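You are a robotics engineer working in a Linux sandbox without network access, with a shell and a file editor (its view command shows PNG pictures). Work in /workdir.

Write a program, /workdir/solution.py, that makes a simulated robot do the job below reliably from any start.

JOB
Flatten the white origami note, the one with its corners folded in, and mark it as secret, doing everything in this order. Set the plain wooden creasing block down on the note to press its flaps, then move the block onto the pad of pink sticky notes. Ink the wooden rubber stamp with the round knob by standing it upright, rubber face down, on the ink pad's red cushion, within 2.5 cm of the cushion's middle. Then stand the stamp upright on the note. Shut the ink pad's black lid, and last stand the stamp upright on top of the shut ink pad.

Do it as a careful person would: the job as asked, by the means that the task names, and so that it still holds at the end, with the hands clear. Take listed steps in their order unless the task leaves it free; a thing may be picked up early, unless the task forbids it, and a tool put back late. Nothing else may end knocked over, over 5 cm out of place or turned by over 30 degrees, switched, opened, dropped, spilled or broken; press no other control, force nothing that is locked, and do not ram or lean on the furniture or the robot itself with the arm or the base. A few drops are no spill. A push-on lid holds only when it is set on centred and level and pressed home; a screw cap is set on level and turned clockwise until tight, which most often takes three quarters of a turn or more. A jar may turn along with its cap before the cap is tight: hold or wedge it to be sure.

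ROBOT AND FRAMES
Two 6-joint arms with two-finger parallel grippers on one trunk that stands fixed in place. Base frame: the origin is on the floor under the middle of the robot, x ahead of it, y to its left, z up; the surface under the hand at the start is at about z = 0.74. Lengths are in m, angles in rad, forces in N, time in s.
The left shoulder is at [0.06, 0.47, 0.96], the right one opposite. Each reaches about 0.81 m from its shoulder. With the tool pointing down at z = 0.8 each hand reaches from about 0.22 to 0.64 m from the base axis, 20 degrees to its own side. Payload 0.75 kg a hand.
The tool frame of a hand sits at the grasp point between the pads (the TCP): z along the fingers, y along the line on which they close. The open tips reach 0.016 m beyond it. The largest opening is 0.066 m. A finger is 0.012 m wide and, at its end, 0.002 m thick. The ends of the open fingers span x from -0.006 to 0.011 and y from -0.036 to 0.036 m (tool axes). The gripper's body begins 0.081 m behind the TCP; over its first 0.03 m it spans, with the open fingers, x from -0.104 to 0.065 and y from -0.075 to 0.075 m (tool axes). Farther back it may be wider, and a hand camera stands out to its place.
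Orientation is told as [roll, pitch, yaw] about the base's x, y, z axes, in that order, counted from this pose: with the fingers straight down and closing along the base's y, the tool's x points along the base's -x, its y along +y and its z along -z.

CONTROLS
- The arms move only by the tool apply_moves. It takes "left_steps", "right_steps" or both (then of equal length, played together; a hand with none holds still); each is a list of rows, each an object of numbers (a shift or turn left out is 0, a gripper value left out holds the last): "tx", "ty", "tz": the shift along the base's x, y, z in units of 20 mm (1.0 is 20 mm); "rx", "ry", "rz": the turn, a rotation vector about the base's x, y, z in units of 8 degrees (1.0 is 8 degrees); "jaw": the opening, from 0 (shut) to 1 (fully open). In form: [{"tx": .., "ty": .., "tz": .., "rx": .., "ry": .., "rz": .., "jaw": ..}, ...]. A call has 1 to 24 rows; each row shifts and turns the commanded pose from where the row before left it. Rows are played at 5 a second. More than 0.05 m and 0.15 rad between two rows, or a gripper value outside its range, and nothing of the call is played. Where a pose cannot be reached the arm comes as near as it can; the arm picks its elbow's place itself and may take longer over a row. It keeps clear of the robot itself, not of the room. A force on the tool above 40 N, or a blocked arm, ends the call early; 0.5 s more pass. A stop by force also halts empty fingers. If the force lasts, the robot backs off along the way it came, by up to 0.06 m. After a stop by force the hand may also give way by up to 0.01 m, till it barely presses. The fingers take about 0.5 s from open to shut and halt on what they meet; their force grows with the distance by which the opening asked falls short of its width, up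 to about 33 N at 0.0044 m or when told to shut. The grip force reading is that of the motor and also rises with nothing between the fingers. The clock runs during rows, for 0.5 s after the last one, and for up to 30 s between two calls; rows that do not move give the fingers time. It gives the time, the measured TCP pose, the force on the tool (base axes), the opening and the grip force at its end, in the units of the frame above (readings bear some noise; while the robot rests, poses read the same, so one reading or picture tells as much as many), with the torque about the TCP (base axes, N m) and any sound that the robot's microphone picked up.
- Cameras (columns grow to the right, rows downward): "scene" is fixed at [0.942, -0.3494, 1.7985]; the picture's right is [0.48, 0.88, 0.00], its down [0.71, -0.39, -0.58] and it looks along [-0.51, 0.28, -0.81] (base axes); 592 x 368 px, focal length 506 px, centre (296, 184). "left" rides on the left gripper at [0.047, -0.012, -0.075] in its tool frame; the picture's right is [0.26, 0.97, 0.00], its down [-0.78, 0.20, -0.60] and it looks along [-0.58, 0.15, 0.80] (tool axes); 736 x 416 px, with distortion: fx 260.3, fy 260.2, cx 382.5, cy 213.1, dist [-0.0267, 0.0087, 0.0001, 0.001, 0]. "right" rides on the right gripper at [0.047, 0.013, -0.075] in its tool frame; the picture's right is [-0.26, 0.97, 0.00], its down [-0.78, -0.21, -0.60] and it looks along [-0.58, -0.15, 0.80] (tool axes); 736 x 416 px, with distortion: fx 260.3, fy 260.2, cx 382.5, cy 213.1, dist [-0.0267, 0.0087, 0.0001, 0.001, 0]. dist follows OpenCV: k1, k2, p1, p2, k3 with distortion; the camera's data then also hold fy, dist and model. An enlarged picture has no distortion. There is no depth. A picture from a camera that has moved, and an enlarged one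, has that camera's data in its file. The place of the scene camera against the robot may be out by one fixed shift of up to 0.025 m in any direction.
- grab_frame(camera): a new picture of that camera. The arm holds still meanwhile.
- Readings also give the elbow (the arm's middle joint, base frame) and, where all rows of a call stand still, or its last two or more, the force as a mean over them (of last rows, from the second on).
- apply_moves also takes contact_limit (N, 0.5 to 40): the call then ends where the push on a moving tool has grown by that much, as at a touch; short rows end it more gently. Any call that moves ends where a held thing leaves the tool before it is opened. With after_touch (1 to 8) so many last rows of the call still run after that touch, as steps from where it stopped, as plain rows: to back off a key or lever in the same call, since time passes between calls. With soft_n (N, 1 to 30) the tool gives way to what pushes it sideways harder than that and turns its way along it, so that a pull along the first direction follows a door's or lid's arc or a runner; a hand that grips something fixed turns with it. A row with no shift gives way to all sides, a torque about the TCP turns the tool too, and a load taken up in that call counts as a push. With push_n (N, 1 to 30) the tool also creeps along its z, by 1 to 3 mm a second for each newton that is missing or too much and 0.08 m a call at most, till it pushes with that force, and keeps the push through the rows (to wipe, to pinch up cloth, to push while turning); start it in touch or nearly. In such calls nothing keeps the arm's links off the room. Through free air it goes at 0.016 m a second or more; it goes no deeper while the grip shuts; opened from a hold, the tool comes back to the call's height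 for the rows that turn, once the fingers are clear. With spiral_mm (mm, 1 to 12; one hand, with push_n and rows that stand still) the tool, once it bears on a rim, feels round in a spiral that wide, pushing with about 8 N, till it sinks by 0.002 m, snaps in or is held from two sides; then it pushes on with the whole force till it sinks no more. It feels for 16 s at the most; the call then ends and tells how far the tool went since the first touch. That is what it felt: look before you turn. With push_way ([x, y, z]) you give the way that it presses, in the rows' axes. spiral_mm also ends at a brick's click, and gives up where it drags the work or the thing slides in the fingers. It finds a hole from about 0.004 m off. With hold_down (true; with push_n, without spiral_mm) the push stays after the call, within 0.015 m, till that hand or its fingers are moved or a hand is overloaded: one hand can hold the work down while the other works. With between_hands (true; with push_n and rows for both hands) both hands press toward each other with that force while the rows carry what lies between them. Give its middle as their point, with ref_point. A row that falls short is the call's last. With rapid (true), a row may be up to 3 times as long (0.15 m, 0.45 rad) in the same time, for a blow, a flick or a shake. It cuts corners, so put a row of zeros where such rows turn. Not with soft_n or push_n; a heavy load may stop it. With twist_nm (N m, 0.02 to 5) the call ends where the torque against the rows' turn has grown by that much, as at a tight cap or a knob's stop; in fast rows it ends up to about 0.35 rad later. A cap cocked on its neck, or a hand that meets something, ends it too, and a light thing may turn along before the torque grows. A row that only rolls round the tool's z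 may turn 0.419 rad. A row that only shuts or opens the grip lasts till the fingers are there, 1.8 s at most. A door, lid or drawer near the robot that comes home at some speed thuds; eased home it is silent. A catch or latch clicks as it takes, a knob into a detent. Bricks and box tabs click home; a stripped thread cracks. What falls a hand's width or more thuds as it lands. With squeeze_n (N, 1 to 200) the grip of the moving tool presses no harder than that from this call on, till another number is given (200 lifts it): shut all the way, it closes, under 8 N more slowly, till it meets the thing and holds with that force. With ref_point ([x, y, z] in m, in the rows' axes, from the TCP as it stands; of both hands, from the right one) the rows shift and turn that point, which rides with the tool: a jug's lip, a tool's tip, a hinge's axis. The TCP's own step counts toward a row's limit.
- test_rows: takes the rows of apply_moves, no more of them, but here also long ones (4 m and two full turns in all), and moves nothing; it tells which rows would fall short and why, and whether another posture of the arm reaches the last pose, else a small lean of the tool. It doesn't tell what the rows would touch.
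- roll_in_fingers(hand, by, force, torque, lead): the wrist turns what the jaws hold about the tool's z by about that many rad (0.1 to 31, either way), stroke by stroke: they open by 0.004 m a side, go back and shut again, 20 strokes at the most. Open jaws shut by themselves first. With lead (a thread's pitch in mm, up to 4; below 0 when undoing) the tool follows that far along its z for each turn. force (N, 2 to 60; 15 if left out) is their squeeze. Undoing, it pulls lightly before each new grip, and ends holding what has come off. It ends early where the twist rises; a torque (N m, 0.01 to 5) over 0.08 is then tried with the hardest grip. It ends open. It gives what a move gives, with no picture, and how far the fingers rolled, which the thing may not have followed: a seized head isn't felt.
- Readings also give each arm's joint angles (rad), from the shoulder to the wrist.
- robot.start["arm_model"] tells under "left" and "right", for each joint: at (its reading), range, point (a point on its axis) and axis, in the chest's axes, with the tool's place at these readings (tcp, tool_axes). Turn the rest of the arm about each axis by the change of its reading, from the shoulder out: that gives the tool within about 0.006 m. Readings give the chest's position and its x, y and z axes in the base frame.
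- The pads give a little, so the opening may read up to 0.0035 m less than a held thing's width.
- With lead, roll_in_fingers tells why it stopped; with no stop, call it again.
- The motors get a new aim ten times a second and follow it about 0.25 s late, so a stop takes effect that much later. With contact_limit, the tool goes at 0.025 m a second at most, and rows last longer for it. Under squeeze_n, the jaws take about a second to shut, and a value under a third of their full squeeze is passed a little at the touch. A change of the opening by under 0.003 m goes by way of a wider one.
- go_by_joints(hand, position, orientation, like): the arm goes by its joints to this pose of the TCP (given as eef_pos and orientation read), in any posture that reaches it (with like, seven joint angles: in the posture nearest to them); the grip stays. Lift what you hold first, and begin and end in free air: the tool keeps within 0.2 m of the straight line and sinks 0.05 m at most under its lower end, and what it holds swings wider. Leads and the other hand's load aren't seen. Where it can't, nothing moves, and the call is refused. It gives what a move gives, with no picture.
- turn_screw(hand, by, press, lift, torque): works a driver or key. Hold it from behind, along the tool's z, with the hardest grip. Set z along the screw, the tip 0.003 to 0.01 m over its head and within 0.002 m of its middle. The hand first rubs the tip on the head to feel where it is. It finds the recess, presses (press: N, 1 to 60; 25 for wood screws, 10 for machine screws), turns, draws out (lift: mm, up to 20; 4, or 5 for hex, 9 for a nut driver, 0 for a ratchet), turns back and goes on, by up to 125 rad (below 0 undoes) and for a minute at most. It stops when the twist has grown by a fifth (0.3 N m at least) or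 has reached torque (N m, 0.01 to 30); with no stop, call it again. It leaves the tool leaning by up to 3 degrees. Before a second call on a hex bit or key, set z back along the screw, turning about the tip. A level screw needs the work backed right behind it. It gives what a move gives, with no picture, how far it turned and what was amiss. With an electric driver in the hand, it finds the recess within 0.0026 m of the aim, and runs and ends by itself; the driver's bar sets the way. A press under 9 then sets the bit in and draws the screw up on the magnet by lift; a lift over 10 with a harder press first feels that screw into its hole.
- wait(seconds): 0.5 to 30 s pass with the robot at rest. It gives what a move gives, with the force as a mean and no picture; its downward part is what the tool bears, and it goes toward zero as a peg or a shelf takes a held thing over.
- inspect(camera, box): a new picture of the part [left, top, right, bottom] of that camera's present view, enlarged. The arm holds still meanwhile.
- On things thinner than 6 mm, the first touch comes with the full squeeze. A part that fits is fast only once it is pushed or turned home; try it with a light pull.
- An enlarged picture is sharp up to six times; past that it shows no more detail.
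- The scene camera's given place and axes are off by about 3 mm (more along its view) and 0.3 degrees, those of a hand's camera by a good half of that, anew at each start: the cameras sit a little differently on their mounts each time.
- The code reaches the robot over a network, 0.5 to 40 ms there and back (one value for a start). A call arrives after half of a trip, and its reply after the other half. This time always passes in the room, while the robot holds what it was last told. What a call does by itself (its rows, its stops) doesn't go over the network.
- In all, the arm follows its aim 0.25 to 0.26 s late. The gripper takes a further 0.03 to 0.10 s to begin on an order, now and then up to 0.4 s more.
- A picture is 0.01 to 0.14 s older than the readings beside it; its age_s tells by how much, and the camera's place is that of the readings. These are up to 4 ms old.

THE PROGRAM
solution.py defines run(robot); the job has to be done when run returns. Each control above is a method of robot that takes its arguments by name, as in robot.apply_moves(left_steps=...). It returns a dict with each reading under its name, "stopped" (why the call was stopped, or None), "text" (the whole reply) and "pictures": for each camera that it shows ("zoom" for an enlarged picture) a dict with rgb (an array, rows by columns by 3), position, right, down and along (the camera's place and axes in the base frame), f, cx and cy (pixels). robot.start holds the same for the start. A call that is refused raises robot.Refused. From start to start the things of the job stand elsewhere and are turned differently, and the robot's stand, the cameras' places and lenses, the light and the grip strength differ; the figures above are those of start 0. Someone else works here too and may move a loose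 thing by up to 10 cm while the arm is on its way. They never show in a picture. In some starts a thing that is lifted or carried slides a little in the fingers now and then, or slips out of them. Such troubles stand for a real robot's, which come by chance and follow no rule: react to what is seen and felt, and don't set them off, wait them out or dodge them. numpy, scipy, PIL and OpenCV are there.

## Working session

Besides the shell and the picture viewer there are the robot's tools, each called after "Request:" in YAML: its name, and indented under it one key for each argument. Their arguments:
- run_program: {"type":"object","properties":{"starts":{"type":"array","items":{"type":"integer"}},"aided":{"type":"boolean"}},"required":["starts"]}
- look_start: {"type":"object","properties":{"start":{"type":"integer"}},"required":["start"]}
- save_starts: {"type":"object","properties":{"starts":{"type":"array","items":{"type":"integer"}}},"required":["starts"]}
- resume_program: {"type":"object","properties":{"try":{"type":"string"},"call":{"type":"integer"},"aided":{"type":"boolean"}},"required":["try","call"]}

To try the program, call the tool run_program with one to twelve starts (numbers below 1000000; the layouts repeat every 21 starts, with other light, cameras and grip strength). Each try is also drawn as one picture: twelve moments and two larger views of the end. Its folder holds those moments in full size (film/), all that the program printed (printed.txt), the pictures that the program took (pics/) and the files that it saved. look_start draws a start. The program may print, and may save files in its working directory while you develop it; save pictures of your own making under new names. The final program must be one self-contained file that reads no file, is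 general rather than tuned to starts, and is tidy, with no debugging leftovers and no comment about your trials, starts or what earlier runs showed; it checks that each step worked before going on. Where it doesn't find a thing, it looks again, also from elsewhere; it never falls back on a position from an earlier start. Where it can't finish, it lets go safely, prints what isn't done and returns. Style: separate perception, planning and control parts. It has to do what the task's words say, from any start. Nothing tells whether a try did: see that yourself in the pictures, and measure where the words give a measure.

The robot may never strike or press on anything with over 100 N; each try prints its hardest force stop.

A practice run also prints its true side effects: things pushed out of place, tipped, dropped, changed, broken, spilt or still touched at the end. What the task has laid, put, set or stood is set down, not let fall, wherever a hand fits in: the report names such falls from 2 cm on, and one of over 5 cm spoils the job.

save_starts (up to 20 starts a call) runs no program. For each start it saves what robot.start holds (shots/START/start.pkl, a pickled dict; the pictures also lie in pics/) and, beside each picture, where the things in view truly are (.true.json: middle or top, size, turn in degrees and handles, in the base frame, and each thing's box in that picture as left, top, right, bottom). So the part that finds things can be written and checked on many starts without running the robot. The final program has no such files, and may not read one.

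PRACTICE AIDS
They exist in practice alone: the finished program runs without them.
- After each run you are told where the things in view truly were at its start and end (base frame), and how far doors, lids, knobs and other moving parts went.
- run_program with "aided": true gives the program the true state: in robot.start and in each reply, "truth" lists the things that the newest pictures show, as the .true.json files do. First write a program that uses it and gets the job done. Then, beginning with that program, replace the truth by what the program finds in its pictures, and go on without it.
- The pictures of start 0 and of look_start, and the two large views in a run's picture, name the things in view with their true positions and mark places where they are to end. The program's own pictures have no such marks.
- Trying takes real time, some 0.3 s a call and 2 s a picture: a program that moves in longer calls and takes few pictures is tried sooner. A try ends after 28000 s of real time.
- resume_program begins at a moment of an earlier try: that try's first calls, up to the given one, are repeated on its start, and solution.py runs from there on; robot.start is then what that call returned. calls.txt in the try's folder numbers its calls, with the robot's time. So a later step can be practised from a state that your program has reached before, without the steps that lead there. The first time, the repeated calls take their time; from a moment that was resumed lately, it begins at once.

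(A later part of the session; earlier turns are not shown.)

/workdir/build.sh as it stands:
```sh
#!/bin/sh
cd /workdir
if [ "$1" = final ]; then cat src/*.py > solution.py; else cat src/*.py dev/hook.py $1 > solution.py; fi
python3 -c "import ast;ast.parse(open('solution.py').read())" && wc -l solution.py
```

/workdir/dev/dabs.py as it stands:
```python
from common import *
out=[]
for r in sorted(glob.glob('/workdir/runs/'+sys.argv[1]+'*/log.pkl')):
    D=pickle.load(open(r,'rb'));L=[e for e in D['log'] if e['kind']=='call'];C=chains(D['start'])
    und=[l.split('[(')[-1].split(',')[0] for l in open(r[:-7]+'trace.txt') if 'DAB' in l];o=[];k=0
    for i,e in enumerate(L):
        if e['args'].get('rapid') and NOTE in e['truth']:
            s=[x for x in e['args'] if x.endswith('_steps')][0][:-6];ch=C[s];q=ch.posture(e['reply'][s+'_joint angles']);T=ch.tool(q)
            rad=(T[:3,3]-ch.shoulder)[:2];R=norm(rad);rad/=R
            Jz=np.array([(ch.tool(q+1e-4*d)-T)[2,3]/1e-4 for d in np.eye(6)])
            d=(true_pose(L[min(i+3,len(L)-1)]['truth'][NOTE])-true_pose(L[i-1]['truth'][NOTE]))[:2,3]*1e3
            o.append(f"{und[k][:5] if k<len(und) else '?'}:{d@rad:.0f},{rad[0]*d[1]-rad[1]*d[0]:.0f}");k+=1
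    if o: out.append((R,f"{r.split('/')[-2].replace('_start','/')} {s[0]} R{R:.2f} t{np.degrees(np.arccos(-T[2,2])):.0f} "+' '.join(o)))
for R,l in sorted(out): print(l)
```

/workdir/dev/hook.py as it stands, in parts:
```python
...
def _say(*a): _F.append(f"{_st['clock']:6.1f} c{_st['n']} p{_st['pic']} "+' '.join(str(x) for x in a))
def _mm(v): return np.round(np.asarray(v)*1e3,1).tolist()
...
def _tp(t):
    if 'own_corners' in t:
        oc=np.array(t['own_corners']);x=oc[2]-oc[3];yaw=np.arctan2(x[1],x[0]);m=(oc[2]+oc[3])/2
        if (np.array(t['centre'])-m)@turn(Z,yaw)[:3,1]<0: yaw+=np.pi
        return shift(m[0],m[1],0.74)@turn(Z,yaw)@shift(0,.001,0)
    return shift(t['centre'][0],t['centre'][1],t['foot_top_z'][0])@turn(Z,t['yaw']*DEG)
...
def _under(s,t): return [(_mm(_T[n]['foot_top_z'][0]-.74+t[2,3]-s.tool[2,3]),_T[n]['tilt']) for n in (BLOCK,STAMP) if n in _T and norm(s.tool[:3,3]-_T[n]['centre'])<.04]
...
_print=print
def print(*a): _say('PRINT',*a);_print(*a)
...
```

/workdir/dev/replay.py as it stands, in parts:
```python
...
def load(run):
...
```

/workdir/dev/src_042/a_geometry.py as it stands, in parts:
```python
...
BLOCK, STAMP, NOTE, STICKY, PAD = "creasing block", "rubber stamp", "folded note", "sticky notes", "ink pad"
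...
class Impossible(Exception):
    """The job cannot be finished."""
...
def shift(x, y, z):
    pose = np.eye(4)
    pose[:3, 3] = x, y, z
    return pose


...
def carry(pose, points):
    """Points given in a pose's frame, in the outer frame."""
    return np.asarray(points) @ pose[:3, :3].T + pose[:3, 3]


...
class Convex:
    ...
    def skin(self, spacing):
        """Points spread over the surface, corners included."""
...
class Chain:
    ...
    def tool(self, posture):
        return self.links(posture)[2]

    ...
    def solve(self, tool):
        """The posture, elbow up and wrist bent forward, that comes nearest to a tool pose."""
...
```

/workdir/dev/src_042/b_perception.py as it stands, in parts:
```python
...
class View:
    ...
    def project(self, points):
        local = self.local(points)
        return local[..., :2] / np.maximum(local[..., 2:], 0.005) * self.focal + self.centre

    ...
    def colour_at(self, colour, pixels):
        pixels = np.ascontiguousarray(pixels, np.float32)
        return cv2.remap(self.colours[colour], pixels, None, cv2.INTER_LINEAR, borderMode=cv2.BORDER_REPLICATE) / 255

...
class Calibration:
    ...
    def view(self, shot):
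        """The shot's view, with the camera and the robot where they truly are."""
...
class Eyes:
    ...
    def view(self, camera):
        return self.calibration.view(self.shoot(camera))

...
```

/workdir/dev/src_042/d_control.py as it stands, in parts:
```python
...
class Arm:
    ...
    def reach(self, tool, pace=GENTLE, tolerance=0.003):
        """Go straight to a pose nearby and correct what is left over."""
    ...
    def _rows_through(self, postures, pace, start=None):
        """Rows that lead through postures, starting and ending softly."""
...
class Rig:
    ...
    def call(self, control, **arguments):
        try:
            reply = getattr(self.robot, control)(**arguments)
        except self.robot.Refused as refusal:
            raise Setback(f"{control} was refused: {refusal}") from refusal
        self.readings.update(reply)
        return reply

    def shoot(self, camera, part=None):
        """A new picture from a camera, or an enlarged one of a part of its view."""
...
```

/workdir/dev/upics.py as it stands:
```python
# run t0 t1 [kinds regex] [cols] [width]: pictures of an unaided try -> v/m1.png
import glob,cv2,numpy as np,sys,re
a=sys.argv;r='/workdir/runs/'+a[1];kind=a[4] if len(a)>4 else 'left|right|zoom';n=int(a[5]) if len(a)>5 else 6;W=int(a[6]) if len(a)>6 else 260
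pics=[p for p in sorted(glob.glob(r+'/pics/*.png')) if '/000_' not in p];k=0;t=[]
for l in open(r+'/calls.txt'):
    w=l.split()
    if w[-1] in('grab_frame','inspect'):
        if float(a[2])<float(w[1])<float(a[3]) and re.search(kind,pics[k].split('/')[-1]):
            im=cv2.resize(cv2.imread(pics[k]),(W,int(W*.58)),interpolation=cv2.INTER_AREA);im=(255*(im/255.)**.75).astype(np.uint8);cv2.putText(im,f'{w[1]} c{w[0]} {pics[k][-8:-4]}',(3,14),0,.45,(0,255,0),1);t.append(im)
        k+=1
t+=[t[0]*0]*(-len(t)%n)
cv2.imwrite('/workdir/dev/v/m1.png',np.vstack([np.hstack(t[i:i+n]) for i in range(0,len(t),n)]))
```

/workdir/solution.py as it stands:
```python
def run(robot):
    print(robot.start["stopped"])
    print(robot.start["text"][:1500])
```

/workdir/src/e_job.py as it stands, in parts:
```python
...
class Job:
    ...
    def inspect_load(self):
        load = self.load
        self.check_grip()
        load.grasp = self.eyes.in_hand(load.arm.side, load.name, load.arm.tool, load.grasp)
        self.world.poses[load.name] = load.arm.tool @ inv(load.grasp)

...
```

```bash
cd /workdir/dev && export OPENBLAS_NUM_THREADS=1; for f in x_creep.py x_dab.py x_dab2.py x_note.py mark.py hook.py; do echo "## $f"; cat $f; done; python3 dabs.py 041
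```

```text
## x_creep.py
def _exp(self):
    name=STAMP
    plan=self.planner.transfer(name,NOTE,self.eyes.bare_desk,40);arm=self.arms[plan.side]
    self.pick(arm,name,plan.grasp);self.inspect_load();load=self.load
    for rep in range(2):
      for x,y,h in [(0,0.004,90),(0,0.036,90),(0,0.02,0),(0,-0.02,0),(0,0.004,0),(0,0.05,90)]:
        self.rig.shoot('scene')
        n=_tp(_T[NOTE]);self.world.poses[NOTE]=n
        goals=np.array([n@shift(x,y,0.001)@turn(Z,(h+k)*DEG) for k in (0,180)])
        goal=self.planner.goal(arm.side,name,load.grasp,(goals,np.zeros(2)))
        if goal is None: continue
        self.travel(arm,hover_over(name,goal,load.grasp));self.inspect_load();self.rig.shoot('scene')
        err=self.world.poses[name][:3,3]-_tp(_T[name])[:3,3]
        goal=shift(err[0],err[1],0)@goal@turn(Y,rep*3*DEG)@turn(X,rep*3*DEG)
        arm.reach(hover_over(name,goal,load.grasp),tolerance=0.004)
        arm.lower_till_borne(goal@load.grasp)
        rel=_mm(carry(inv(n),_T[name]['centre']));tl=_T[name]['tilt']
        arm.follow(arm.chain.solve(hover_over(name,goal,load.grasp)),GENTLE)
        _say('RESULT',rep,(x,y,h),'at',rel,'tilt',tl,'note moved',_mm((inv(n)@_tp(_T[NOTE]))[:2,3]))
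Job.steps=lambda self:[('s',self.survey),('x',partial(_exp,self))]
## x_dab.py
def _ladder(robot,side,trials):
    rig=Rig(robot);arm=rig.arms[side]
    def look():
        v=rig.shoot('scene').view;n=_tp(_T[NOTE]);sp=carry(n,NOTE_SHEET.skin(0.02)*.8)
        c=[v.colour_at(k,v.project(sp)[None]).mean() for k in('white','inked')];return n,c[1]>c[0]
    n,red=look()
    for label,calls in trials:
        zs=[]
        for rows in calls:
            r=rig.call('apply_moves',**{side+'_steps':[{'tz':z/20} for z in rows]});zs.append((round(arm.tool[2,3]*1e3-740),r[side+'_contact_force'][2],r['stopped']))
        m,red=look();_print(label,zs,'moved',_mm((inv(n)@m)[:2,3]),'RED' if red else '');n=m
        if red: break
## x_dab2.py
def run(robot):
    rig=Rig(robot);arm=min(rig.arms.values(),key=lambda a:a.opening)
    def look():
        rig.shoot(arm.side);v=rig.shoot('scene').view;n=_tp(_T[NOTE]);sp=carry(n,NOTE_SHEET.skin(0.02)*.8)
        c=[v.colour_at(k,v.project(sp)[None]).mean() for k in('white','inked')];return n,c[1]>c[0]
    arm.move(shift(0,0,.03)@arm.tool);n,red=look()
    one=lambda rows:[{k:sum(r[k] for r in rows) for k in rows[0]}]
    out=[]
    for style,d in [('q',d) for d in (2,4,6,8,10,12,14,17,20)]+[('n',d) for d in (4,6,8,10,12)]:
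        arm.reach(shift(*(carry(n,[0,.04,.022])-_tp(_T[STAMP])[:3,3]))@arm.tool)
        look();arm.move(shift(0,0,.752-_T[STAMP]['foot_top_z'][0])@arm.tool);n,_=look()
        dip=arm.chain.solve(shift(0,0,.74-_T[STAMP]['foot_top_z'][0]-d/1000)@arm.tool);back=arm.chain.solve(shift(0,0,.01)@arm.tool)
        a,b=arm._rows_through(dip,STEADY),arm._rows_through(back,STEADY,start=dip)
        r=rig.call('apply_moves',**{arm.side+'_steps':one(a)+one(b) if style=='q' else a+b},**({'rapid':True} if style=='q' else {}))
        m,red=look();out.append(f"{style}{d} {np.round((inv(n)@m)[:2,3]*1e3).astype(int)}{'R' if red else ''}{r['stopped'] or ''}")
    _print(*out)
## x_note.py
def _probe(r,c,s,rows):
    n=_T.get(NOTE)
    if n and norm(s.tool[:2,3]-n['centre'][:2])<0.15 and s.tool[2,3]<0.86:
        sh=_J[0].eyes.zoom(_J[1],STAMP,shift(*s.tool[:2,3],0.73));n=_T[NOTE]
        _say('TRUE note',n['centre'],[c[2] for c in n['own_corners']],'block',_T[BLOCK]['centre'],_T[BLOCK]['tilt'],'rel',_mm(carry(inv(_tp(n)),_T[BLOCK]['centre'])))
_wrap(Arm,'_play',_probe)
_J=[]
_steps=Job.steps
def _s(self):
    _J.extend([self,self.rig.shoot('scene')]);return _steps(self)[:2]
Job.steps=_s
## mark.py
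from replay import *
for run in sys.argv[1:]:
    D,shots,view=load(run);F=pics.files(run);print(run);last=None;clock=0;red=False
    for e in D['log']:
        if e['kind']=='call': clock=e['reply'].get('clock',clock)
        if e['kind']!='shot' or NOTE not in e['truth'] or STAMP not in e['truth']: continue
        T=e['truth'];n=true_pose(T[NOTE]);rel=carry(inv(n),T[STAMP]['centre'])
        if norm(rel[:2])>0.1: continue
        V=view(dict(id=e['id'],pose=e['read_pose'],parts=[]));sp=carry(n,NOTE_SHEET.skin(0.02)*.8);sp=sp[V.frames(sp)]
        if len(sp)<5: continue
        c=[V.colour_at(k,V.project(sp)[None]).mean() for k in('white','inked')]
        row=('RED' if c[1]>c[0] else 'white',np.round(rel*1000).tolist(),T[STAMP]['tilt'],round(yawerr(true_pose(T[STAMP]),n,180)),[int(round(x[2]*1000-740)) for x in T[NOTE]['own_corners']])
        if row!=last and (rel[2]<0.045 or (last and row[0]!=last[0])): print(' ',clock,e['id'],e['camera'],*row)
        last=row
## hook.py


# ---- development trace ----
import pickle as _pk, time as _tm, traceback as _tb, copy as _cp
_L=[];_T={};_F=[];_st={'n':0,'pic':0,'clock':0}
def _say(*a): _F.append(f"{_st['clock']:6.1f} c{_st['n']} p{_st['pic']} "+' '.join(str(x) for x in a))
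def _mm(v): return np.round(np.asarray(v)*1e3,1).tolist()
def _dg(v): return np.round(np.degrees(v),1).tolist()
def _tp(t):
    if 'own_corners' in t:
        oc=np.array(t['own_corners']);x=oc[2]-oc[3];yaw=np.arctan2(x[1],x[0]);m=(oc[2]+oc[3])/2
        if (np.array(t['centre'])-m)@turn(Z,yaw)[:3,1]<0: yaw+=np.pi
        return shift(m[0],m[1],0.74)@turn(Z,yaw)@shift(0,.001,0)
    return shift(t['centre'][0],t['centre'][1],t['foot_top_z'][0])@turn(Z,t['yaw']*DEG)
def _err(n,p):
    if n not in _T or p is None: return ''
    t=_tp(_T[n]);sym={STICKY:90,STAMP:180}.get(n,360)
    return f"err {_mm(p[:3,3]-t[:3,3])} yaw {(np.degrees(turn_between(t,p)[2])+sym/2)%sym-sym/2:.0f} lean {np.degrees(lean(p)):.0f}/{_T[n].get('tilt')}"
def _wrap(o,n,post=None,pre=None):
    f=o[n] if isinstance(o,dict) else getattr(o,n)
    def g(*a,**k):
        c=pre(*a,**k) if pre else None
        t=_tm.process_time();r=f(*a,**k);_st['dt']=_tm.process_time()-t
        if post:
            try: post(r,c,*a,**k)
            except Exception: _say('HOOK',_tb.format_exc())
        return r
    if isinstance(o,dict): o[n]=g
    else: setattr(o,n,g)
def _call(r,c,s,control,**k):
    _st['n']+=1;_st['clock']=r.get('clock',_st['clock'])
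    for t in r.get('truth',[]):
        n=t['name']
        if n in _T and not (n in (BLOCK,STAMP) and any(norm(a.tool[:3,3]-t['centre'])<0.04 and a.opening<0.04 for a in s.arms.values())) and 'centre' in t:
            d=(_tp(t)[:3,3]-_tp(_T[n])[:3,3])[:2] if n==NOTE else np.subtract(t['centre'],_T[n]['centre'])
            if norm(d)>(0.009 if n in(BLOCK,STAMP) else 0.0039) and (n in THINGS or n in('pencil pot','eraser','tape dispenser','pencil')): _say('MOVED',n,_mm(d),control)
        _T[n]=t
    if r.get('pictures'): _st['pic']+=1
    _L.append(dict(kind='call',control=control,args=k,reply={x:y for x,y in r.items() if x not in('truth','pictures')},slack={h:a.slack.copy() for h,a in s.arms.items()},ctx=_st.get('ctx'),truth={n:_T[n] for n in THINGS if n in _T}))
    snd=[(x,y) for x,y in r.items() if 'sound' in x or 'hear' in x]
    if snd or r.get('stopped'): _say('EVENT',snd,r.get('stopped'))
_wrap(Rig,'call',_call)
def _shoot(r,c,s,camera,part=None):
    r.view.tag=(_st['pic'],camera+('Z' if part is not None else ''))
    _L.append(dict(kind='shot',id=_st['pic'],camera=camera,rgb=r.view.rgb,focal=r.view.focal,centre=r.view.centre,read_pose=r.read_pose,postures=r.postures,openings=r.openings,truth=dict(_T)))
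_wrap(Rig,'shoot',_shoot)
def _vs(v): return dict(id=v.tag[0],pose=v.pose,parts=[(x.corners,x.planes,x.radius) for x in v.robot_parts])
def _ws(w): return dict(poses=dict(w.poses),lid=w.lid_angle,colour=w.note_colour,clutter=[x.corners for x in w.clutter])
def _sg(fn):
    def post(r,c,view,world,name,*a,**k):
        _st['depth']-=1
        if _st['depth'] or not hasattr(view,'tag'): return
        _L.append(dict(kind=fn,view=_vs(view),world=_ws(world),name=name,a=a,k=k,res=(r.pose,r.support,r.fill,r.shown)))
        if fn!='search_at' or view.tag[1][-1]=='Z': _say('  ',fn,view.tag,name[-5:],f'{r.score:.2f} (s{r.support:.2f} f{r.fill:.2f} v{r.shown:.2f})',_err(name,r.pose),'T' if k.get('toppled') else '',
            f"d {_mm((inv(a[0])@r.pose@a[1])[:3,3])} {_dg(turn_between(np.eye(4),inv(a[0])@r.pose@a[1]))}" if fn=='find_in_hand' else '','' if r.sure else 'UNSURE')
    def pre(*a,**k): _st['depth']=_st.get('depth',0)+1
    _wrap(globals(),fn,post,pre)
for _n in('track','search_at','find_in_hand'): _sg(_n)
def _fol(r,c,s,p,pace,**k):
    t=s.chain.tool(np.atleast_2d(p)[-1]);_L.append(dict(kind='follow',side=s.side,target=np.atleast_2d(p)[-1]-s.offsets,start=c[1],end=s.reading))
    _say('    mv',s.side[0],'by',_mm(t[:3,3]-c[0][:3,3]),'miss',_mm(s.tool[:3,3]-t[:3,3]),_dg(norm(turn_between(t,s.tool))),'z',_mm(s.tool[2,3]-.74),'F',s.rig.readings[s.side+'_contact_force'],'op',_mm(s.opening),*k)
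_wrap(Arm,'follow',_fol,lambda s,*a,**k:(s.tool,s.reading))
def _under(s,t): return [(_mm(_T[n]['foot_top_z'][0]-.74+t[2,3]-s.tool[2,3]),_T[n]['tilt']) for n in (BLOCK,STAMP) if n in _T and norm(s.tool[:3,3]-_T[n]['centre'])<.04]
_wrap(Arm,'let_go_at',None,lambda s,t,o:_say('LETGO true underside',_under(s,t)))
_wrap(Arm,'dab',None,lambda s,t,b:_say('DAB true underside',_under(s,t)))
_wrap(Arm,'grip_rising',lambda r,c,s,*a:_say('GRIP',_mm(s.opening)))
_wrap(Arm,'set_opening',lambda r,c,s,o,**k:_say('    jaw',s.side[0],o,'->',_mm(s.opening),s.rig.readings[s.side+'_gripper_force'],'drift',_mm(s.tool[:3,3]-c[:3,3])),lambda s,*a,**k:s.tool)
_wrap(Arm,'lower_till_borne',lambda r,c,s,t,**k:(_st.update(ctx=None),_say('   borne at',_mm(s.tool[:3,3]-t[:3,3]))),lambda *a,**k:_st.update(ctx='lower'))
_wrap(Calibration,'fit',lambda r,c,s,shots,w:_say('CAL',np.round(list(r.values()),2),{h:_dg(o) for h,o in s.offsets.items()},_mm(s.scene_error),f"{_st['dt']:.0f}s",[_err(n,p) for n,p in w.poses.items()]))
_wrap(globals(),'pot_solids',lambda r,c,*a:_say('POT',_mm(r[0].middle[:2]-_T.get('pencil pot',{}).get('centre',[0,0])[:2]),[int(1e3*((r[1].corners-r[0].middle)@turn(Z,a*np.pi/4)[:3,0]).max()) for a in range(8)]))
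_wrap(globals(),'consensus',lambda r,c,v,w,n:_say('CONS',n,_err(n,r),r is None,f"{_st['dt']:.0f}s"))
_wrap(Planner,'transfer',lambda r,c,s,n,t,*a,**k:_say('PLAN',n,'->',t,r.side,f'cost {r.cost:.1f} tilt {np.degrees(np.arccos(-r.grasp[2,2])):.0f} side {np.degrees(np.arcsin(r.grasp[2,1])):.0f} x{(r.grasp@[0,0,.008,1])[0]*1e3*(n==BLOCK):.0f}','' if r.stopover is None else f'STOPOVER {_mm(r.stopover[:2,3])}'))
_wrap(Eyes,'read_lid',lambda r,c,s,*a:_say('STATE',a,r,s.world.note_colour,_dg(s.world.lid_angle),_T.get('ink pad lid',{}).get('now')))
_wrap(Eyes,'glimpse',lambda r,c,s,*a:_say('GLIMPSE',a,round(r,2)))
_wrap(globals(),'best_resting_fit',lambda r,c,*a,**k:_st.setdefault('fits',[]).append(r.score))
_wrap(Eyes,'read_block_side',lambda r,c,s,*a:_say('SIDE',_err(BLOCK,s.world.poses[BLOCK]).split(']')[-1],[' '.join(f'{x*100:.0f}' for x in row) for row in np.reshape(_st['fits'],(6,2,-1)).max(1).T],np.round(100*np.reshape(_st['fits'],(6,2,-1)).mean(2).max(1))),lambda *a:_st.update(fits=[]))
_print=print
def print(*a): _say('PRINT',*a);_print(*a)
_run=run
def run(robot):
    for t in robot.start.get('truth',[]): _T[t['name']]=t
    try: _run(robot)
    except Exception: print(_tb.format_exc())
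    _say('END',f'cpu {_tm.process_time():.0f}',__import__('resource').getrusage(0).ru_maxrss//1024,'MB')
    open('trace.txt','w').write('\n'.join(_F)+'\n')
    _pk.dump(dict(log=[{k:v for k,v in e.items() if k!='rgb'} for e in _L],start={k:v for k,v in robot.start.items() if k!='pictures'}),open('log.pkl','wb'))
041/60 r R0.44 t51 -15.5:-4,0 -20.5:0,-0 -26.3:2,-2 -32.5:-2,-3
041/130 l R0.62 t23 -26.8:-1,-0
041/90 l R0.63 t56 -20.8:-2,-1
041/105 l R0.67 t37 -22.5:-2,1 -34.7:-5,-1 -44.5:-1,-0
041/126 l R0.67 t36 -27.4:-4,-2
041/58 l R0.68 t42 -28.6:1,1 -39.6:-4,-0
```

```bash
cd /workdir/dev && export OPENBLAS_NUM_THREADS=1; python3 upics.py 042_start143 205 225 'left' 4 390
```

```text
(no output)
```

View /workdir/dev/v/m1.png

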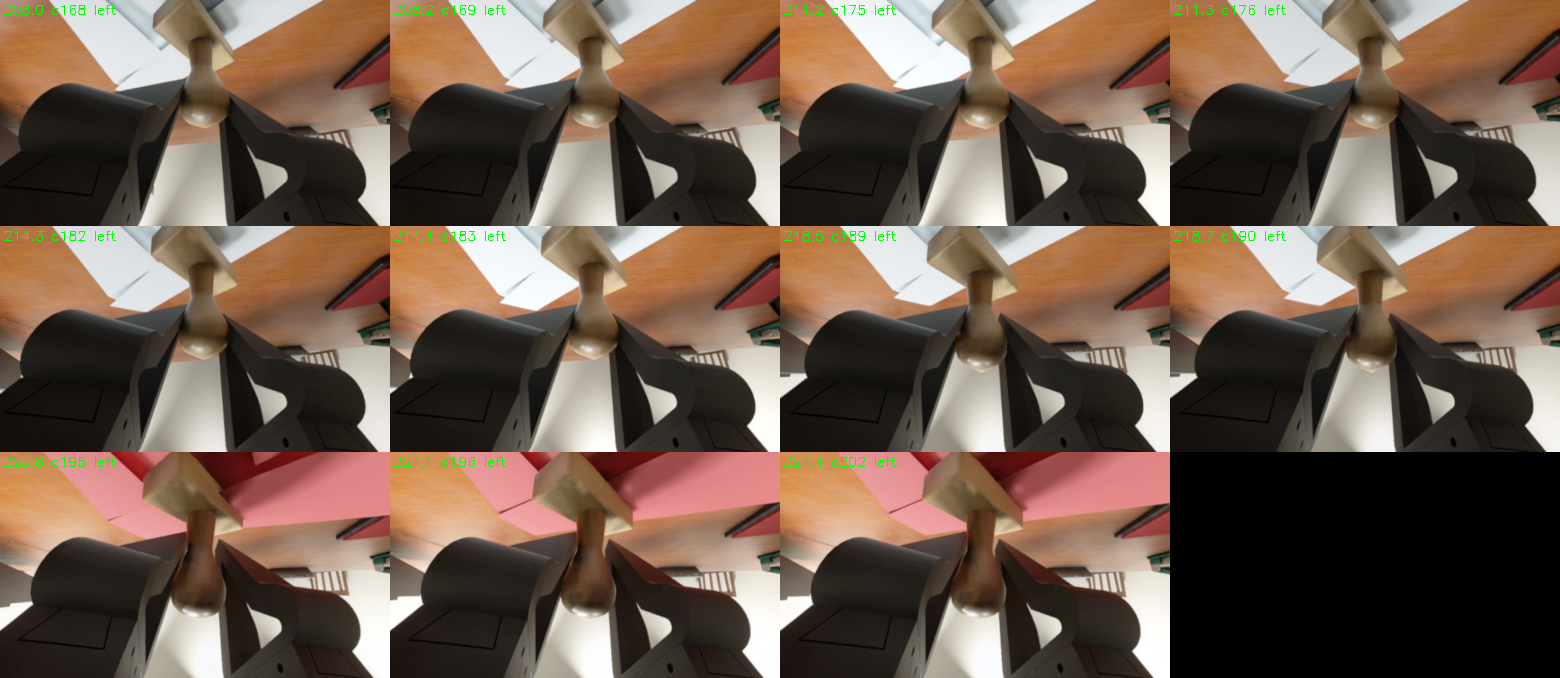

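```bash
cd /workdir && for f in $(grep -l "RED\|moved \[\|^q2\|RESULT" runs/*/printed.txt runs/*/trace.txt 2>/dev/null); do echo "## $f"; grep "RED\|moved \[\|^q2\|RESULT" $f | cut -c1-330 | head -14; done | head -120
```

```text
## runs/015_start11/printed.txt
up [(55, -4.4, None)] moved [-0.0, 0.0] 
fast4 [(51, -5.3, None)] moved [0.5, 0.1] 
fast7 [(47, -8.7, None)] moved [-0.1, 0.5] 
fast10 [(49, -9.4, None)] moved [-1.4, -9.1] RED
## runs/016_start11/printed.txt
d7 [(50, 5.5, None)] moved [0.5, 0.1] 
slow8 [(50, 5.1, None)] moved [-0.1, 0.5] 
slow9 [(48, 4.0, None)] moved [-0.1, 0.5] 
slow10 [(47, 4.4, None)] moved [3.6, 6.1] RED
## runs/019_start56/printed.txt
-3 moved [0.0, 0.0] 
-1.5 moved [0.0, 0.0] 
0 moved [0.0, 0.0] 
1.5 moved [0.0, 0.0] 
3 moved [0.4, 0.6] 
4.5 moved [-0.4, -0.6] 
6 moved [0.8, 0.7] 
## runs/020_start56/printed.txt
7.5 moved [3.3, -18.8] RED
## runs/021_start56/printed.txt
q2 [0 0] q4 [0 0] q6 [0 0] q8 [0 0] q10 [0 0] q12 [0 1] q14 [0 3] q17 [2 4] q20 [3 7]R n4 [0 0]R n6 [-1  0]R n8 [ 2 10]R n10 [ 7 -2]R n12 [10 10]R
## runs/010_start4/trace.txt
  72.1 c48 p23 RESULT 0 (0, 0.004, 90) at [0.9, 3.4, 38.0] tilt 1 note moved [33.8, 70.9]
  89.2 c61 p26 RESULT 0 (0, 0.036, 90) at [0.3, 33.4, 38.0] tilt 2 note moved [3.6, -28.5]
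 103.4 c73 p29 RESULT 0 (0, 0.02, 0) at [0.0, 19.6, 37.0] tilt 0 note moved [-26.0, -2.7]
 115.0 c86 p32 RESULT 0 (0, -0.02, 0) at [1.6, -20.7, 37.0] tilt 1 note moved [-40.9, -26.5]
 132.1 c102 p37 RESULT 1 (0, 0.004, 90) at [5.0, 3.1, 38.0] tilt 4 note moved [26.0, -16.7]
 144.1 c115 p40 RESULT 1 (0, 0.036, 90) at [2.3, 38.2, 37.0] tilt 4 note moved [17.3, 5.1]
 160.8 c129 p43 RESULT 1 (0, 0.02, 0) at [4.7, 20.1, 38.0] tilt 4 note moved [8.9, -16.8]
 172.6 c142 p46 RESULT 1 (0, -0.02, 0) at [1.9, -21.5, 38.0] tilt 4 note moved [21.8, -22.4]
 184.6 c155 p49 RESULT 1 (0, 0.004, 0) at [1.5, 1.2, 38.0] tilt 5 note moved [0.9, -9.6]
 200.2 c168 p52 RESULT 1 (0, 0.05, 90) at [2.1, 52.6, 37.0] tilt 3 note moved [16.6, 5.5]
## runs/010_start7/trace.txt
  70.7 c48 p20 RESULT 0 (0, 0.004, 90) at [4.1, 5.2, 37.0] tilt 0 note moved [20.3, 26.8]
  90.1 c61 p23 RESULT 0 (0, 0.036, 90) at [0.8, 37.1, 37.0] tilt 1 note moved [-3.2, -23.8]
 100.6 c73 p26 RESULT 0 (0, 0.02, 0) at [1.2, 16.7, 37.0] tilt 1 note moved [-39.7, 16.9]
 110.9 c85 p29 RESULT 0 (0, -0.02, 0) at [0.2, -21.7, 37.0] tilt 1 note moved [-33.6, -23.5]
 120.3 c96 p32 RESULT 0 (0, 0.004, 0) at [-2.2, 3.6, 38.0] tilt 3 note moved [-11.1, -12.7]
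 144.6 c110 p35 RESULT 0 (0, 0.05, 90) at [-1.3, 50.5, 38.0] tilt 2 note moved [-4.1, -32.3]
 155.5 c122 p38 RESULT 1 (0, 0.004, 90) at [0.6, 5.3, 37.0] tilt 2 note moved [4.4, -19.6]
 165.1 c133 p41 RESULT 1 (0, 0.036, 90) at [0.1, 38.1, 38.0] tilt 3 note moved [3.7, 11.3]
 189.6 c147 p44 RESULT 1 (0, 0.02, 0) at [3.9, 17.4, 37.0] tilt 3 note moved [13.8, -6.9]
 200.3 c159 p47 RESULT 1 (0, -0.02, 0) at [3.6, -22.7, 38.0] tilt 3 note moved [0.0, 3.9]
 211.1 c171 p50 RESULT 1 (0, 0.004, 0) at [2.6, -0.2, 38.0] tilt 3 note moved [18.2, 1.5]
```

```bash
cd /workdir && cat > dev/x_shake.py <<'EOF'
def run(robot):
    rig=Rig(robot);arm=min(rig.arms.values(),key=lambda a:a.opening);sc=rig.shoot('scene')
    def look(label):
        c=sc.view.project(arm.tool[:3,3]-[0,0,.04]);rig.shoot('scene',np.append(c-[50,31],c+[50,31]));rig.shoot(arm.side)
        n=_T[NOTE];_print(label,n['centre'],[c[2] for c in n['own_corners']],'stamp',_T[STAMP]['centre'],_T[STAMP]['tilt'],arm.opening)
    def mv(rows,**k): return rig.call('apply_moves',**{arm.side+'_steps':rows},**k)['stopped']
    look('start')
    for a in (1,2,3):
        r=mv([{'tz':a},{'tz':-a},{'tz':a},{'tz':-a}],rapid=True);look(f'shake{a} {r}')
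    r=mv([{'rz':2},{'rz':-3},{'rz':3},{'rz':-2}],rapid=True);look(f'twist {r}')
    r=mv([{'tx':2},{'tx':-2},{'tx':2},{'tx':-2}],rapid=True);look(f'side {r}')
EOF
./build.sh dev/x_shake.py; grep -n "def goals_on" -A28 src/c_planning.py; grep -n "NOTE_SHEET\|def stamp_shape\|STAMP:" src/a_geometry.py
```

```text
2018 solution.py
113:def goals_on(world, name, target):
114-    """Poses in which a thing may be left on a target, and their costs."""
115-    if target == NOTE and name == BLOCK:
116-        spots, misfit = [(0, 0.004, 0)], 16.0  # where the tips of the flaps meet
117-    elif target == NOTE:
118-        spots, misfit = [(0, -0.002, 0), (0, -0.012, 0.7), (0, -0.022, 2)], 0.0
119-    elif target == PAD and world.lid_angle > 0:
120-        spots, misfit = [(0, -0.004, 0), (-0.013, -0.004, 2), (0.013, -0.004, 2), (0, -0.011, 1.5)], 1.0
121-    else:
122-        spots, misfit = [(0, 0, 0), (-0.012, 0, 2), (0.012, 0, 2), (0, -0.01, 2), (0, 0.01, 2)], 0.3 * (target == PAD)
123-    base = world.poses[target]
124-    top = world.support(base[:3, 3])[1] - base[Z, 3]
125-    rest = nearest_rest(name, world.poses[name]) if overturned(name, world.poses[name]) else np.eye(4)
126-    poses, costs = goals_at(rest, [base @ shift(x, y, top) for x, y, _ in spots], np.array(spots)[:, 2], misfit)
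127-    return poses, costs + (snag_risk(inv(base) @ poses) if (name, target) == (STAMP, NOTE) else 0)
128-
129-
130-def ways_to_leave(name, pose, inked):
131-    """How a thing may be left on the desk, and at what cost. An overturned block comes upright by way of its end."""
132-    if overturned(name, pose):
133-        return [(rest, 0) for rest in resting_poses(name, True) if not overturned(name, rest)]
134-    upright = [(np.eye(4), STOPOVER + STAIN * inked)]
135-    return upright + [(nearest_rest(name, pose), STOPOVER)] if lean(pose) > 45 * DEG else upright
136-
137-
138-def snag_risk(poses):
139-    """Cost of the stamp's poses on the note: a flap that its foot barely covers may spring up over it."""
140-    foot = spread_over(poses, thing_points(STAMP))
141-    overlaps = [np.minimum(side * foot[..., X] - FLAP_TIP, foot[..., Y]).max(1) for side in (-1, 1)]
171:    STAMP: [("wood", [slab(0.059, 0.0275, 0.003, 0.016), lathe(((0.009, 0.016), (0.007, 0.035))),
175:NOTE_SHEET = Convex([(side * x, y, z) for side in (-1, 1) for x, y, z in NOTE_HALF])
210:    tips = {STAMP: [turn(Z, half) @ tip @ turn(Z, -half) for tip in (turn(X, 89 * DEG), turn(Y, 110 * DEG))
256:            return [(self.note_colour, [NOTE_SHEET])]
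```

Request:
resume_program:
  try: "042_start143"
  call: 257
  aided: true

```text
start 143: the program ran to its end; ended at 283 s after 18 calls; force stops 0; side effects: stamp is still touched; picture: runs/045_start143/film.png
truly, at the start (base frame, m): creasing block middle [0.464, -0.287, 0.752], turned 177.0 degrees; folded note middle [0.319, -0.064, 0.744], its own corners [[0.331, -0.032, 0.761], [0.314, -0.098, 0.76], [0.292, -0.202, 0.752], [0.362, 0.069, 0.751]], 58% lying open; sticky notes middle [0.349, 0.19, 0.745], turned 89.0 degrees; rubber stamp middle [0.584, -0.163, 0.777], turned -135.0 degrees; ink pad middle [0.559, 0.046, 0.746], turned -30.0 degrees; ink pad lid middle [0.584, 0.089, 0.784], turned to 100.1 degrees (shut 0.0, open 178.0); pencil middle [0.402, -0.346, 0.827], turned -134.0 degrees; colored pencil middle [0.396, -0.352, 0.826], turned -135.0 degrees; colored pencil middle [0.39, -0.357, 0.827], turned -136.0 degrees; pencil pot middle [0.383, -0.339, 0.788], turned -135.0 degrees; eraser middle [0.354, -0.372, 0.749], turned -79.0 degrees; tape spool middle [0.333, -0.42, 0.784], turned -65.0 degrees; tape roll middle [0.331, -0.416, 0.783], turned -65.0 degrees; tape dispenser middle [0.332, -0.419, 0.768], turned -65.0 degrees; pen cap middle [0.286, -0.415, 0.745], turned 157.0 degrees; letter sheet middle [0.668, 0.357, 0.74], its own corners [[0.637, 0.531, 0.74], [0.492, 0.37, 0.74], [0.7, 0.183, 0.74], [0.844, 0.344, 0.74]], 100% lying open
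truly, at the end (base frame, m): creasing block middle [0.35, 0.19, 0.762], turned -90.0 degrees; folded note middle [0.314, -0.047, 0.771], its own corners [[0.323, -0.018, 0.786], [0.315, -0.08, 0.766], [0.291, -0.185, 0.753], [0.341, 0.08, 0.824]], 54% lying open; sticky notes middle [0.356, 0.189, 0.745], turned 89.0 degrees; rubber stamp middle [0.324, -0.052, 0.832], turned -10.0 degrees; ink pad middle [0.559, 0.047, 0.746], turned -30.0 degrees; ink pad lid middle [0.559, 0.046, 0.755], turned to -0.0 degrees (shut 0.0, open 178.0); tape spool middle [0.333, -0.42, 0.784], turned -65.0 degrees; tape roll middle [0.331, -0.416, 0.783], turned -65.0 degrees; colored pencil middle [0.39, -0.357, 0.827], turned -136.0 degrees; colored pencil middle [0.396, -0.352, 0.826], turned -135.0 degrees; pencil middle [0.402, -0.346, 0.827], turned -134.0 degrees; tape dispenser middle [0.332, -0.419, 0.768], turned -65.0 degrees; black pen middle [0.263, -0.469, 0.745], turned 157.0 degrees; pencil pot middle [0.383, -0.339, 0.788], turned -135.0 degrees; used-up tape core middle [0.272, -0.583, 0.749], turned -135.0 degrees; pen cap middle [0.286, -0.415, 0.745], turned 157.0 degrees
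truly, parts that move: ink pad lid turns from 0 (shut) to 178 (open) degrees: 100.1 at the start, -0 to 100.2 on the way, -0 at the end
start [0.311, -0.046, 0.766] [0.78, 0.766, 0.755, 0.808] stamp [0.32, -0.049, 0.824] 2 0.0239
shake1 None [0.315, -0.047, 0.776] [0.792, 0.769, 0.755, 0.833] stamp [0.321, -0.053, 0.839] 3 0.0239
shake2 None [0.318, -0.048, 0.781] [0.798, 0.772, 0.76, 0.842] stamp [0.323, -0.053, 0.847] 4 0.0239
shake3 None [0.318, -0.048, 0.788] [0.807, 0.779, 0.766, 0.853] stamp [0.322, -0.054, 0.856] 4 0.0239
twist None [0.311, -0.047, 0.771] [0.787, 0.768, 0.753, 0.825] stamp [0.321, -0.052, 0.832] 2 0.0239
side None [0.314, -0.047, 0.771] [0.786, 0.766, 0.753, 0.824] stamp [0.324, -0.052, 0.832] 2 0.0239
```

```bash
cd /workdir && sed -n '150,182p' src/a_geometry.py; sed -n '138,145p' src/c_planning.py; grep -n "def goals_at" -A10 src/c_planning.py; cd dev; export OPENBLAS_NUM_THREADS=1; python3 dabs.py 0 | cut -c1-170; python3 - <<'EOF'
import cv2,glob
im=cv2.imread(sorted(glob.glob('/workdir/runs/042_start143/pics/00*_zoom.png'))[0]);print(im.shape)
import numpy as np
ims=[cv2.imread(p) for p in sorted(glob.glob('/workdir/runs/042_start143/pics/00*_zoom.png'))[:1]+sorted(glob.glob('/workdir/runs/042_start137/pics/00*_zoom.png'))[:1]+sorted(glob.glob('/workdir/runs/045_start143/pics/*_zoom.png'))[:1]]
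cv2.imwrite('v/m1.png',np.hstack([cv2.resize(i,(592,368)) for i in ims]))
EOF
```

```text
def lathe(profile, sides=16):
    """Solid of revolution about z from (radius, height) pairs."""
    angles = np.arange(sides) * 2 * np.pi / sides
    return Convex([(r * np.cos(a), r * np.sin(a), z) for r, z in profile for a in angles])


# A shape is a list of (colour, solids) layers, with its origin in the middle of its underside.
KNOB_HEIGHT = 0.0575
STICKY_TOP, CUSHION_TOP, LID_TOP, NOTE_TOP = 0.010, 0.013, 0.016, 0.001
HINGE = shift(0, 0.037, 0.008)
LID_OPEN = 100 * DEG
POT_RADIUS, POT_HEIGHT, PENCIL_HEIGHT = 0.03, 0.095, 0.17

BLOCK_SECTION = ((-0.017, 0), (0.017, 0), (0.017, 0.021), (0.014, 0.024), (-0.0055, 0.024), (-0.008, 0.0215))
KNOB_PROFILE = ((0.007, 0.035), (0.0133, 0.05), (0.0149, 0.055), (0.0149, 0.06), (0.0133, 0.065),
                (0.0095, 0.07), (0.003, 0.074))
NOTE_HALF = ((0.1397, -0.054, 0), (0.1397, 0, 0), (0.1397, -0.001, 0.009), (0.0317, 0.108, 0))
SHAPES = {
    BLOCK: [("wood", [Convex([(x, y, z) for x in (-0.0425, 0.0425) for y, z in BLOCK_SECTION])])],
    STAMP: [("wood", [slab(0.059, 0.0275, 0.003, 0.016), lathe(((0.009, 0.016), (0.007, 0.035))),
                      lathe(KNOB_PROFILE)])],
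    STICKY: [("pink", [slab(0.076, 0.076, 0, STICKY_TOP)])],
}
NOTE_SHEET = Convex([(side * x, y, z) for side in (-1, 1) for x, y, z in NOTE_HALF])
FLAP_TIP = 0.034  # the note's corner flaps cover what lies beyond this x, on the side of positive y
LID, LID_TAB = slab(0.1095, 0.072, 0.008, LID_TOP), box((-0.012, 0.012), (-0.041, -0.036), (0.013, LID_TOP))
PLATFORM = box((-0.2, 0.172), (-0.62, 0.62), (0.77, 0.832))


def lid_pose(angle):
    """Where the shut lid's frame goes, in the pad's frame, when the lid is opened by an angle."""
def snag_risk(poses):
    """Cost of the stamp's poses on the note: a flap that its foot barely covers may spring up over it."""
    foot = spread_over(poses, thing_points(STAMP))
    overlaps = [np.minimum(side * foot[..., X] - FLAP_TIP, foot[..., Y]).max(1) for side in (-1, 1)]
    return 3 * ramp(np.abs(overlaps), 0.018, 0.004).sum(0)


def hover_over(name, pose, grasp):
106:def goals_at(rest, places, place_costs, misfit=0.0):
107-    """A way of resting, taken to each place and heading; `misfit` is the cost of lying across a place's x."""
108-    poses = np.array(places)[:, None] @ turn(Z, HEADINGS * DEG) @ rest
109-    costs = np.array(place_costs)[:, None] + misfit * np.sin(HEADINGS * DEG) ** 2
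110-    return poses.reshape(-1, 4, 4), costs.ravel()
111-
112-
113-def goals_on(world, name, target):
114-    """Poses in which a thing may be left on a target, and their costs."""
115-    if target == NOTE and name == BLOCK:
116-        spots, misfit = [(0, 0.004, 0)], 16.0  # where the tips of the flaps meet
(368, 592, 3)Traceback (most recent call last):
  File "/workdir/dev/dabs.py", line 5, in <module>
    und=[l.split('[(')[-1].split(',')[0] for l in open(r[:-7]+'trace.txt') if 'DAB' in l];o=[];k=0
                                                  ~~~~^^^^^^^^^^^^^^^^^^^^
FileNotFoundError: [Errno 2] No such file or directory: '/workdir/runs/004_start14/trace.txt'
```

View /workdir/dev/v/m1.png

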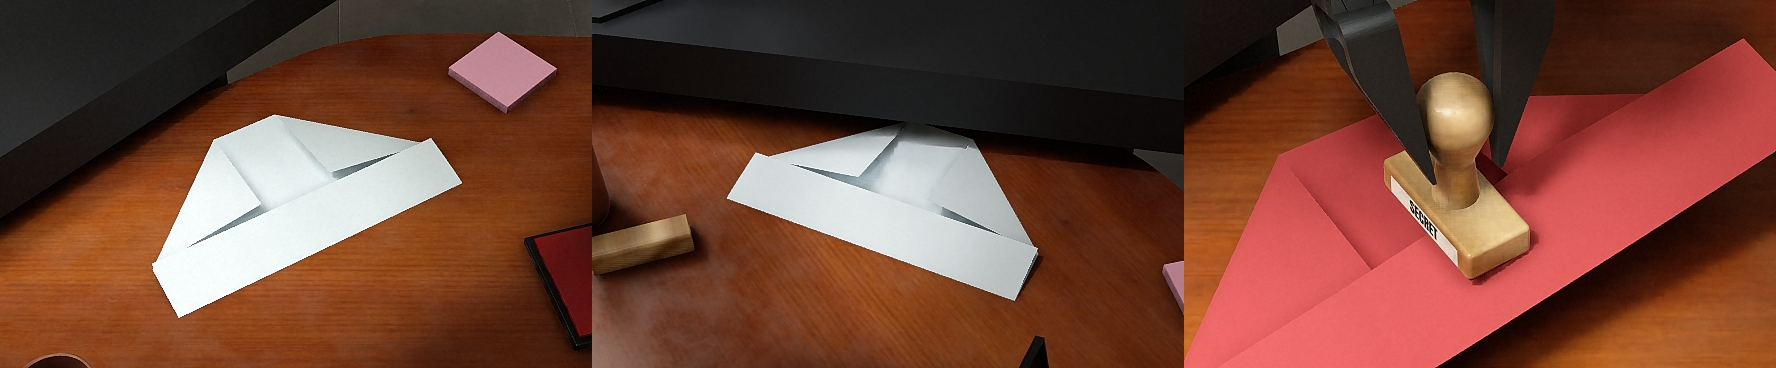

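```bash
cd /workdir && cat > dev/x_ladder.py <<'EOF'
_steps=Job.steps
Job.steps=lambda s:[_steps(s)[i] for i in (0,3,4)]
def _imp(self,goal):
    raise SystemExit
def _stop(self,goal):
    _say('READY');raise RuntimeError('ready')
Job.imprint=_stop
_init=Job.__init__
def _i(s,r): _init(s,r);_st['job']=s
Job.__init__=_i
_run2=run
def run(robot):
    global _print
    p=_print;_print=lambda *a:None
    _run2(robot);j=_st['job']
    p('calls',_st['n'],j.load.arm.side,'offsets',np.round(j.load.arm.offsets,4).tolist())
EOF
./build.sh dev/x_ladder.py; cd dev; export OPENBLAS_NUM_THREADS=1; for p in 02 03; do python3 dabs.py $p 2>&1| cut -c1-150; done
```

```text
2023 solution.py
024/70 r R0.38 t45 -16.4:1,-1
027/75 r R0.38 t33 -15.7:-3,-1
024/68 r R0.38 t15 -14.9:2,1
023/52 r R0.39 t18 -10.9:1,-3
027/73 r R0.40 t41 -13.3:0,0 -12.1:-1,4
023/60 r R0.41 t47 -8.3:0,0 -13.7:0,0 -16.7:-6,-1 -21.0:-2,-0 -25.5:-0,2
026/66 r R0.41 t43 -11.5:-1,-0 -17.8:-4,-2 -23.2:-3,-3
024/66 r R0.43 t40 -11.7:0,0 -18.6:-5,-4
024/64 r R0.43 t36 -14.8:-1,-7 -24.4:2,-11
024/65 r R0.44 t30 -14.9:-3,1 -19.5:0,0 -26.3:-1,-0
023/59 l R0.59 t35 -6.7:0,0 -11.6:0,0 -15.2:-2,-1 -18.8:0,0 -23.6:-2,-1 -27.1:-1,0
023/56 l R0.60 t33 -8.6:0,0 -13.9:0,0 -16.6:0,0 -21.4:-5,-3 -24.7:0,0 -28.9:-6,-5
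024/67 l R0.61 t31 -14.7:-1,-1 -20.3:0,0 -27.5:-2,0
023/61 l R0.62 t35 -6.8:0,0 -7.0:0,0 -12.8:0,0 -19.1:-1,-0 -19.6:-4,-1 -26.1:-2,1 -30.2:-2,0
027/72 l R0.62 t25 -13.3:0,0 -18.6:-1,1
023/62 l R0.62 t44 -5.7:0,0 -10.6:0,0 -14.7:0,0 -19.3:-2,1 -22.8:-4,-2 -25.8:0,0 -31.4:-2,15
024/69 l R0.63 t60 -14.5:3,6 -19.8:-2,0 -26.4:2,6
024/83 l R0.65 t65 -7.8:0,0 -14.8:-2,-1 -19.6:-2,-1 -26.3:-2,-1
024/63 l R0.66 t34 -8.1:0,0 -14.7:0,0 -20.9:-0,1 -28.5:-2,0 -33.0:-5,-2 -39.6:-8,-6
023/58 l R0.67 t46 -11.5:-0,-0 -17.0:-0,-0 -21.5:0,0 -26.1:-5,-2 -29.7:-5,-1 -32.9:-3,-2 -39.6:-4,-1 -42.7:-4,-1
037/89 r R0.38 t13 -12.3:0,0 -19.6:-0,-1
037/87 r R0.41 t42 -9.7:0,0 -16.4:-1,0 -23.0:-6,-4
037/85 r R0.43 t29 -13.4:-2,0 -18.9:0,-6
037/86 r R0.44 t33 -10.7:0,0 -17.1:0,0 -23.3:3,-3
037/88 l R0.60 t32 -13.3:0,-0 -20.5:-1,-1 -26.8:-5,-1 -30.2:-8,-3 -37.3:-7,-3
037/90 l R0.62 t60 -9.6:0,0 -16.2:0,0 -20.8:3,6 -27.2:2,6 -33.1:-1,5
037/84 l R0.66 t35 -11.4:0,0 -17.3:-3,-1 -24.2:0,-0 -29.8:-3,-1
037/105 l R0.66 t39 -11.0:0,0 -18.4:-0,0 -26.2:-1,-1 -31.5:0,-0 -37.7:-5,-1 -42.9:-7,-2
037/121 l R0.68 t46 -19.8:-2,-0 -26.0:-4,-2
```

```bash
cd /workdir && cat > dev/x_ladder.py <<'EOF'
_steps=Job.steps
Job.steps=lambda s:[_steps(s)[i] for i in (0,3,4)]
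class _Done(BaseException): pass
def _imp(self,goal):
    load=self.load;arm=load.arm;rig=self.rig;sc=rig.shoot('scene');out=[]
    def look():
        v=rig.shoot('scene').view;n=_tp(_T[NOTE]);sp=carry(n,NOTE_SHEET.skin(0.02)*.8)
        c=[v.colour_at(k,v.project(sp)[None]).mean() for k in('white','inked')];return n,c[1]>c[0]
    one=lambda rows:[{k:sum(r[k] for r in rows) for k in rows[0]}]
    n,red=look();rel=inv(n)@goal;reds=0
    out.append(f"{arm.side} R{gap(goal@load.grasp,shift(*arm.chain.shoulder)):.2f} t{np.degrees(np.arccos(-load.grasp[2,2])):.0f} at{_mm(rel[:2,3])} h{np.degrees(np.arctan2(rel[1,0],rel[0,0]))%180:.0f}")
    for d in DEPTHS:
        tool=goal@load.grasp
        arm.reach(shift(0,0,.012)@tool,tolerance=.004);look();u=_under(arm,shift(0,0,-d/1000)@tool)
        dip=arm.chain.solve(shift(0,0,-d/1000)@tool);back=arm.chain.solve(shift(0,0,.02)@tool)
        a,b=arm._rows_through(dip,STEADY),arm._rows_through(back,STEADY,start=dip)
        r=rig.call('apply_moves',**{arm.side+'_steps':one(a)+[STILL]*HOLD+one(b)},rapid=True)
        self.inspect_load();m,red=look();reds+=red
        out.append(f"| {d}({u[0][0]:.0f},{u[0][1]}) {norm((inv(n)@m)[:2,3])*1e3:.0f}mm{' RED' if red else ''} z{_T[NOTE]['centre'][2]*1e3-740:.0f} o{arm.opening*1e3:.0f}{r['stopped'] or ''}{' SHORT' if 'out of reach' in r['text'] else ''}")
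        goal=m@inv(n)@goal;n=m
        if _T[NOTE]['centre'][2]>.749 or reds>=4: break
    _print(*out);raise Impossible('done')
Job.imprint=_imp
Job.put_back=lambda s:None
DEPTHS,HOLD=range(3,28,3),1
EOF
./build.sh dev/x_ladder.py
```

```text
2032 solution.py
```

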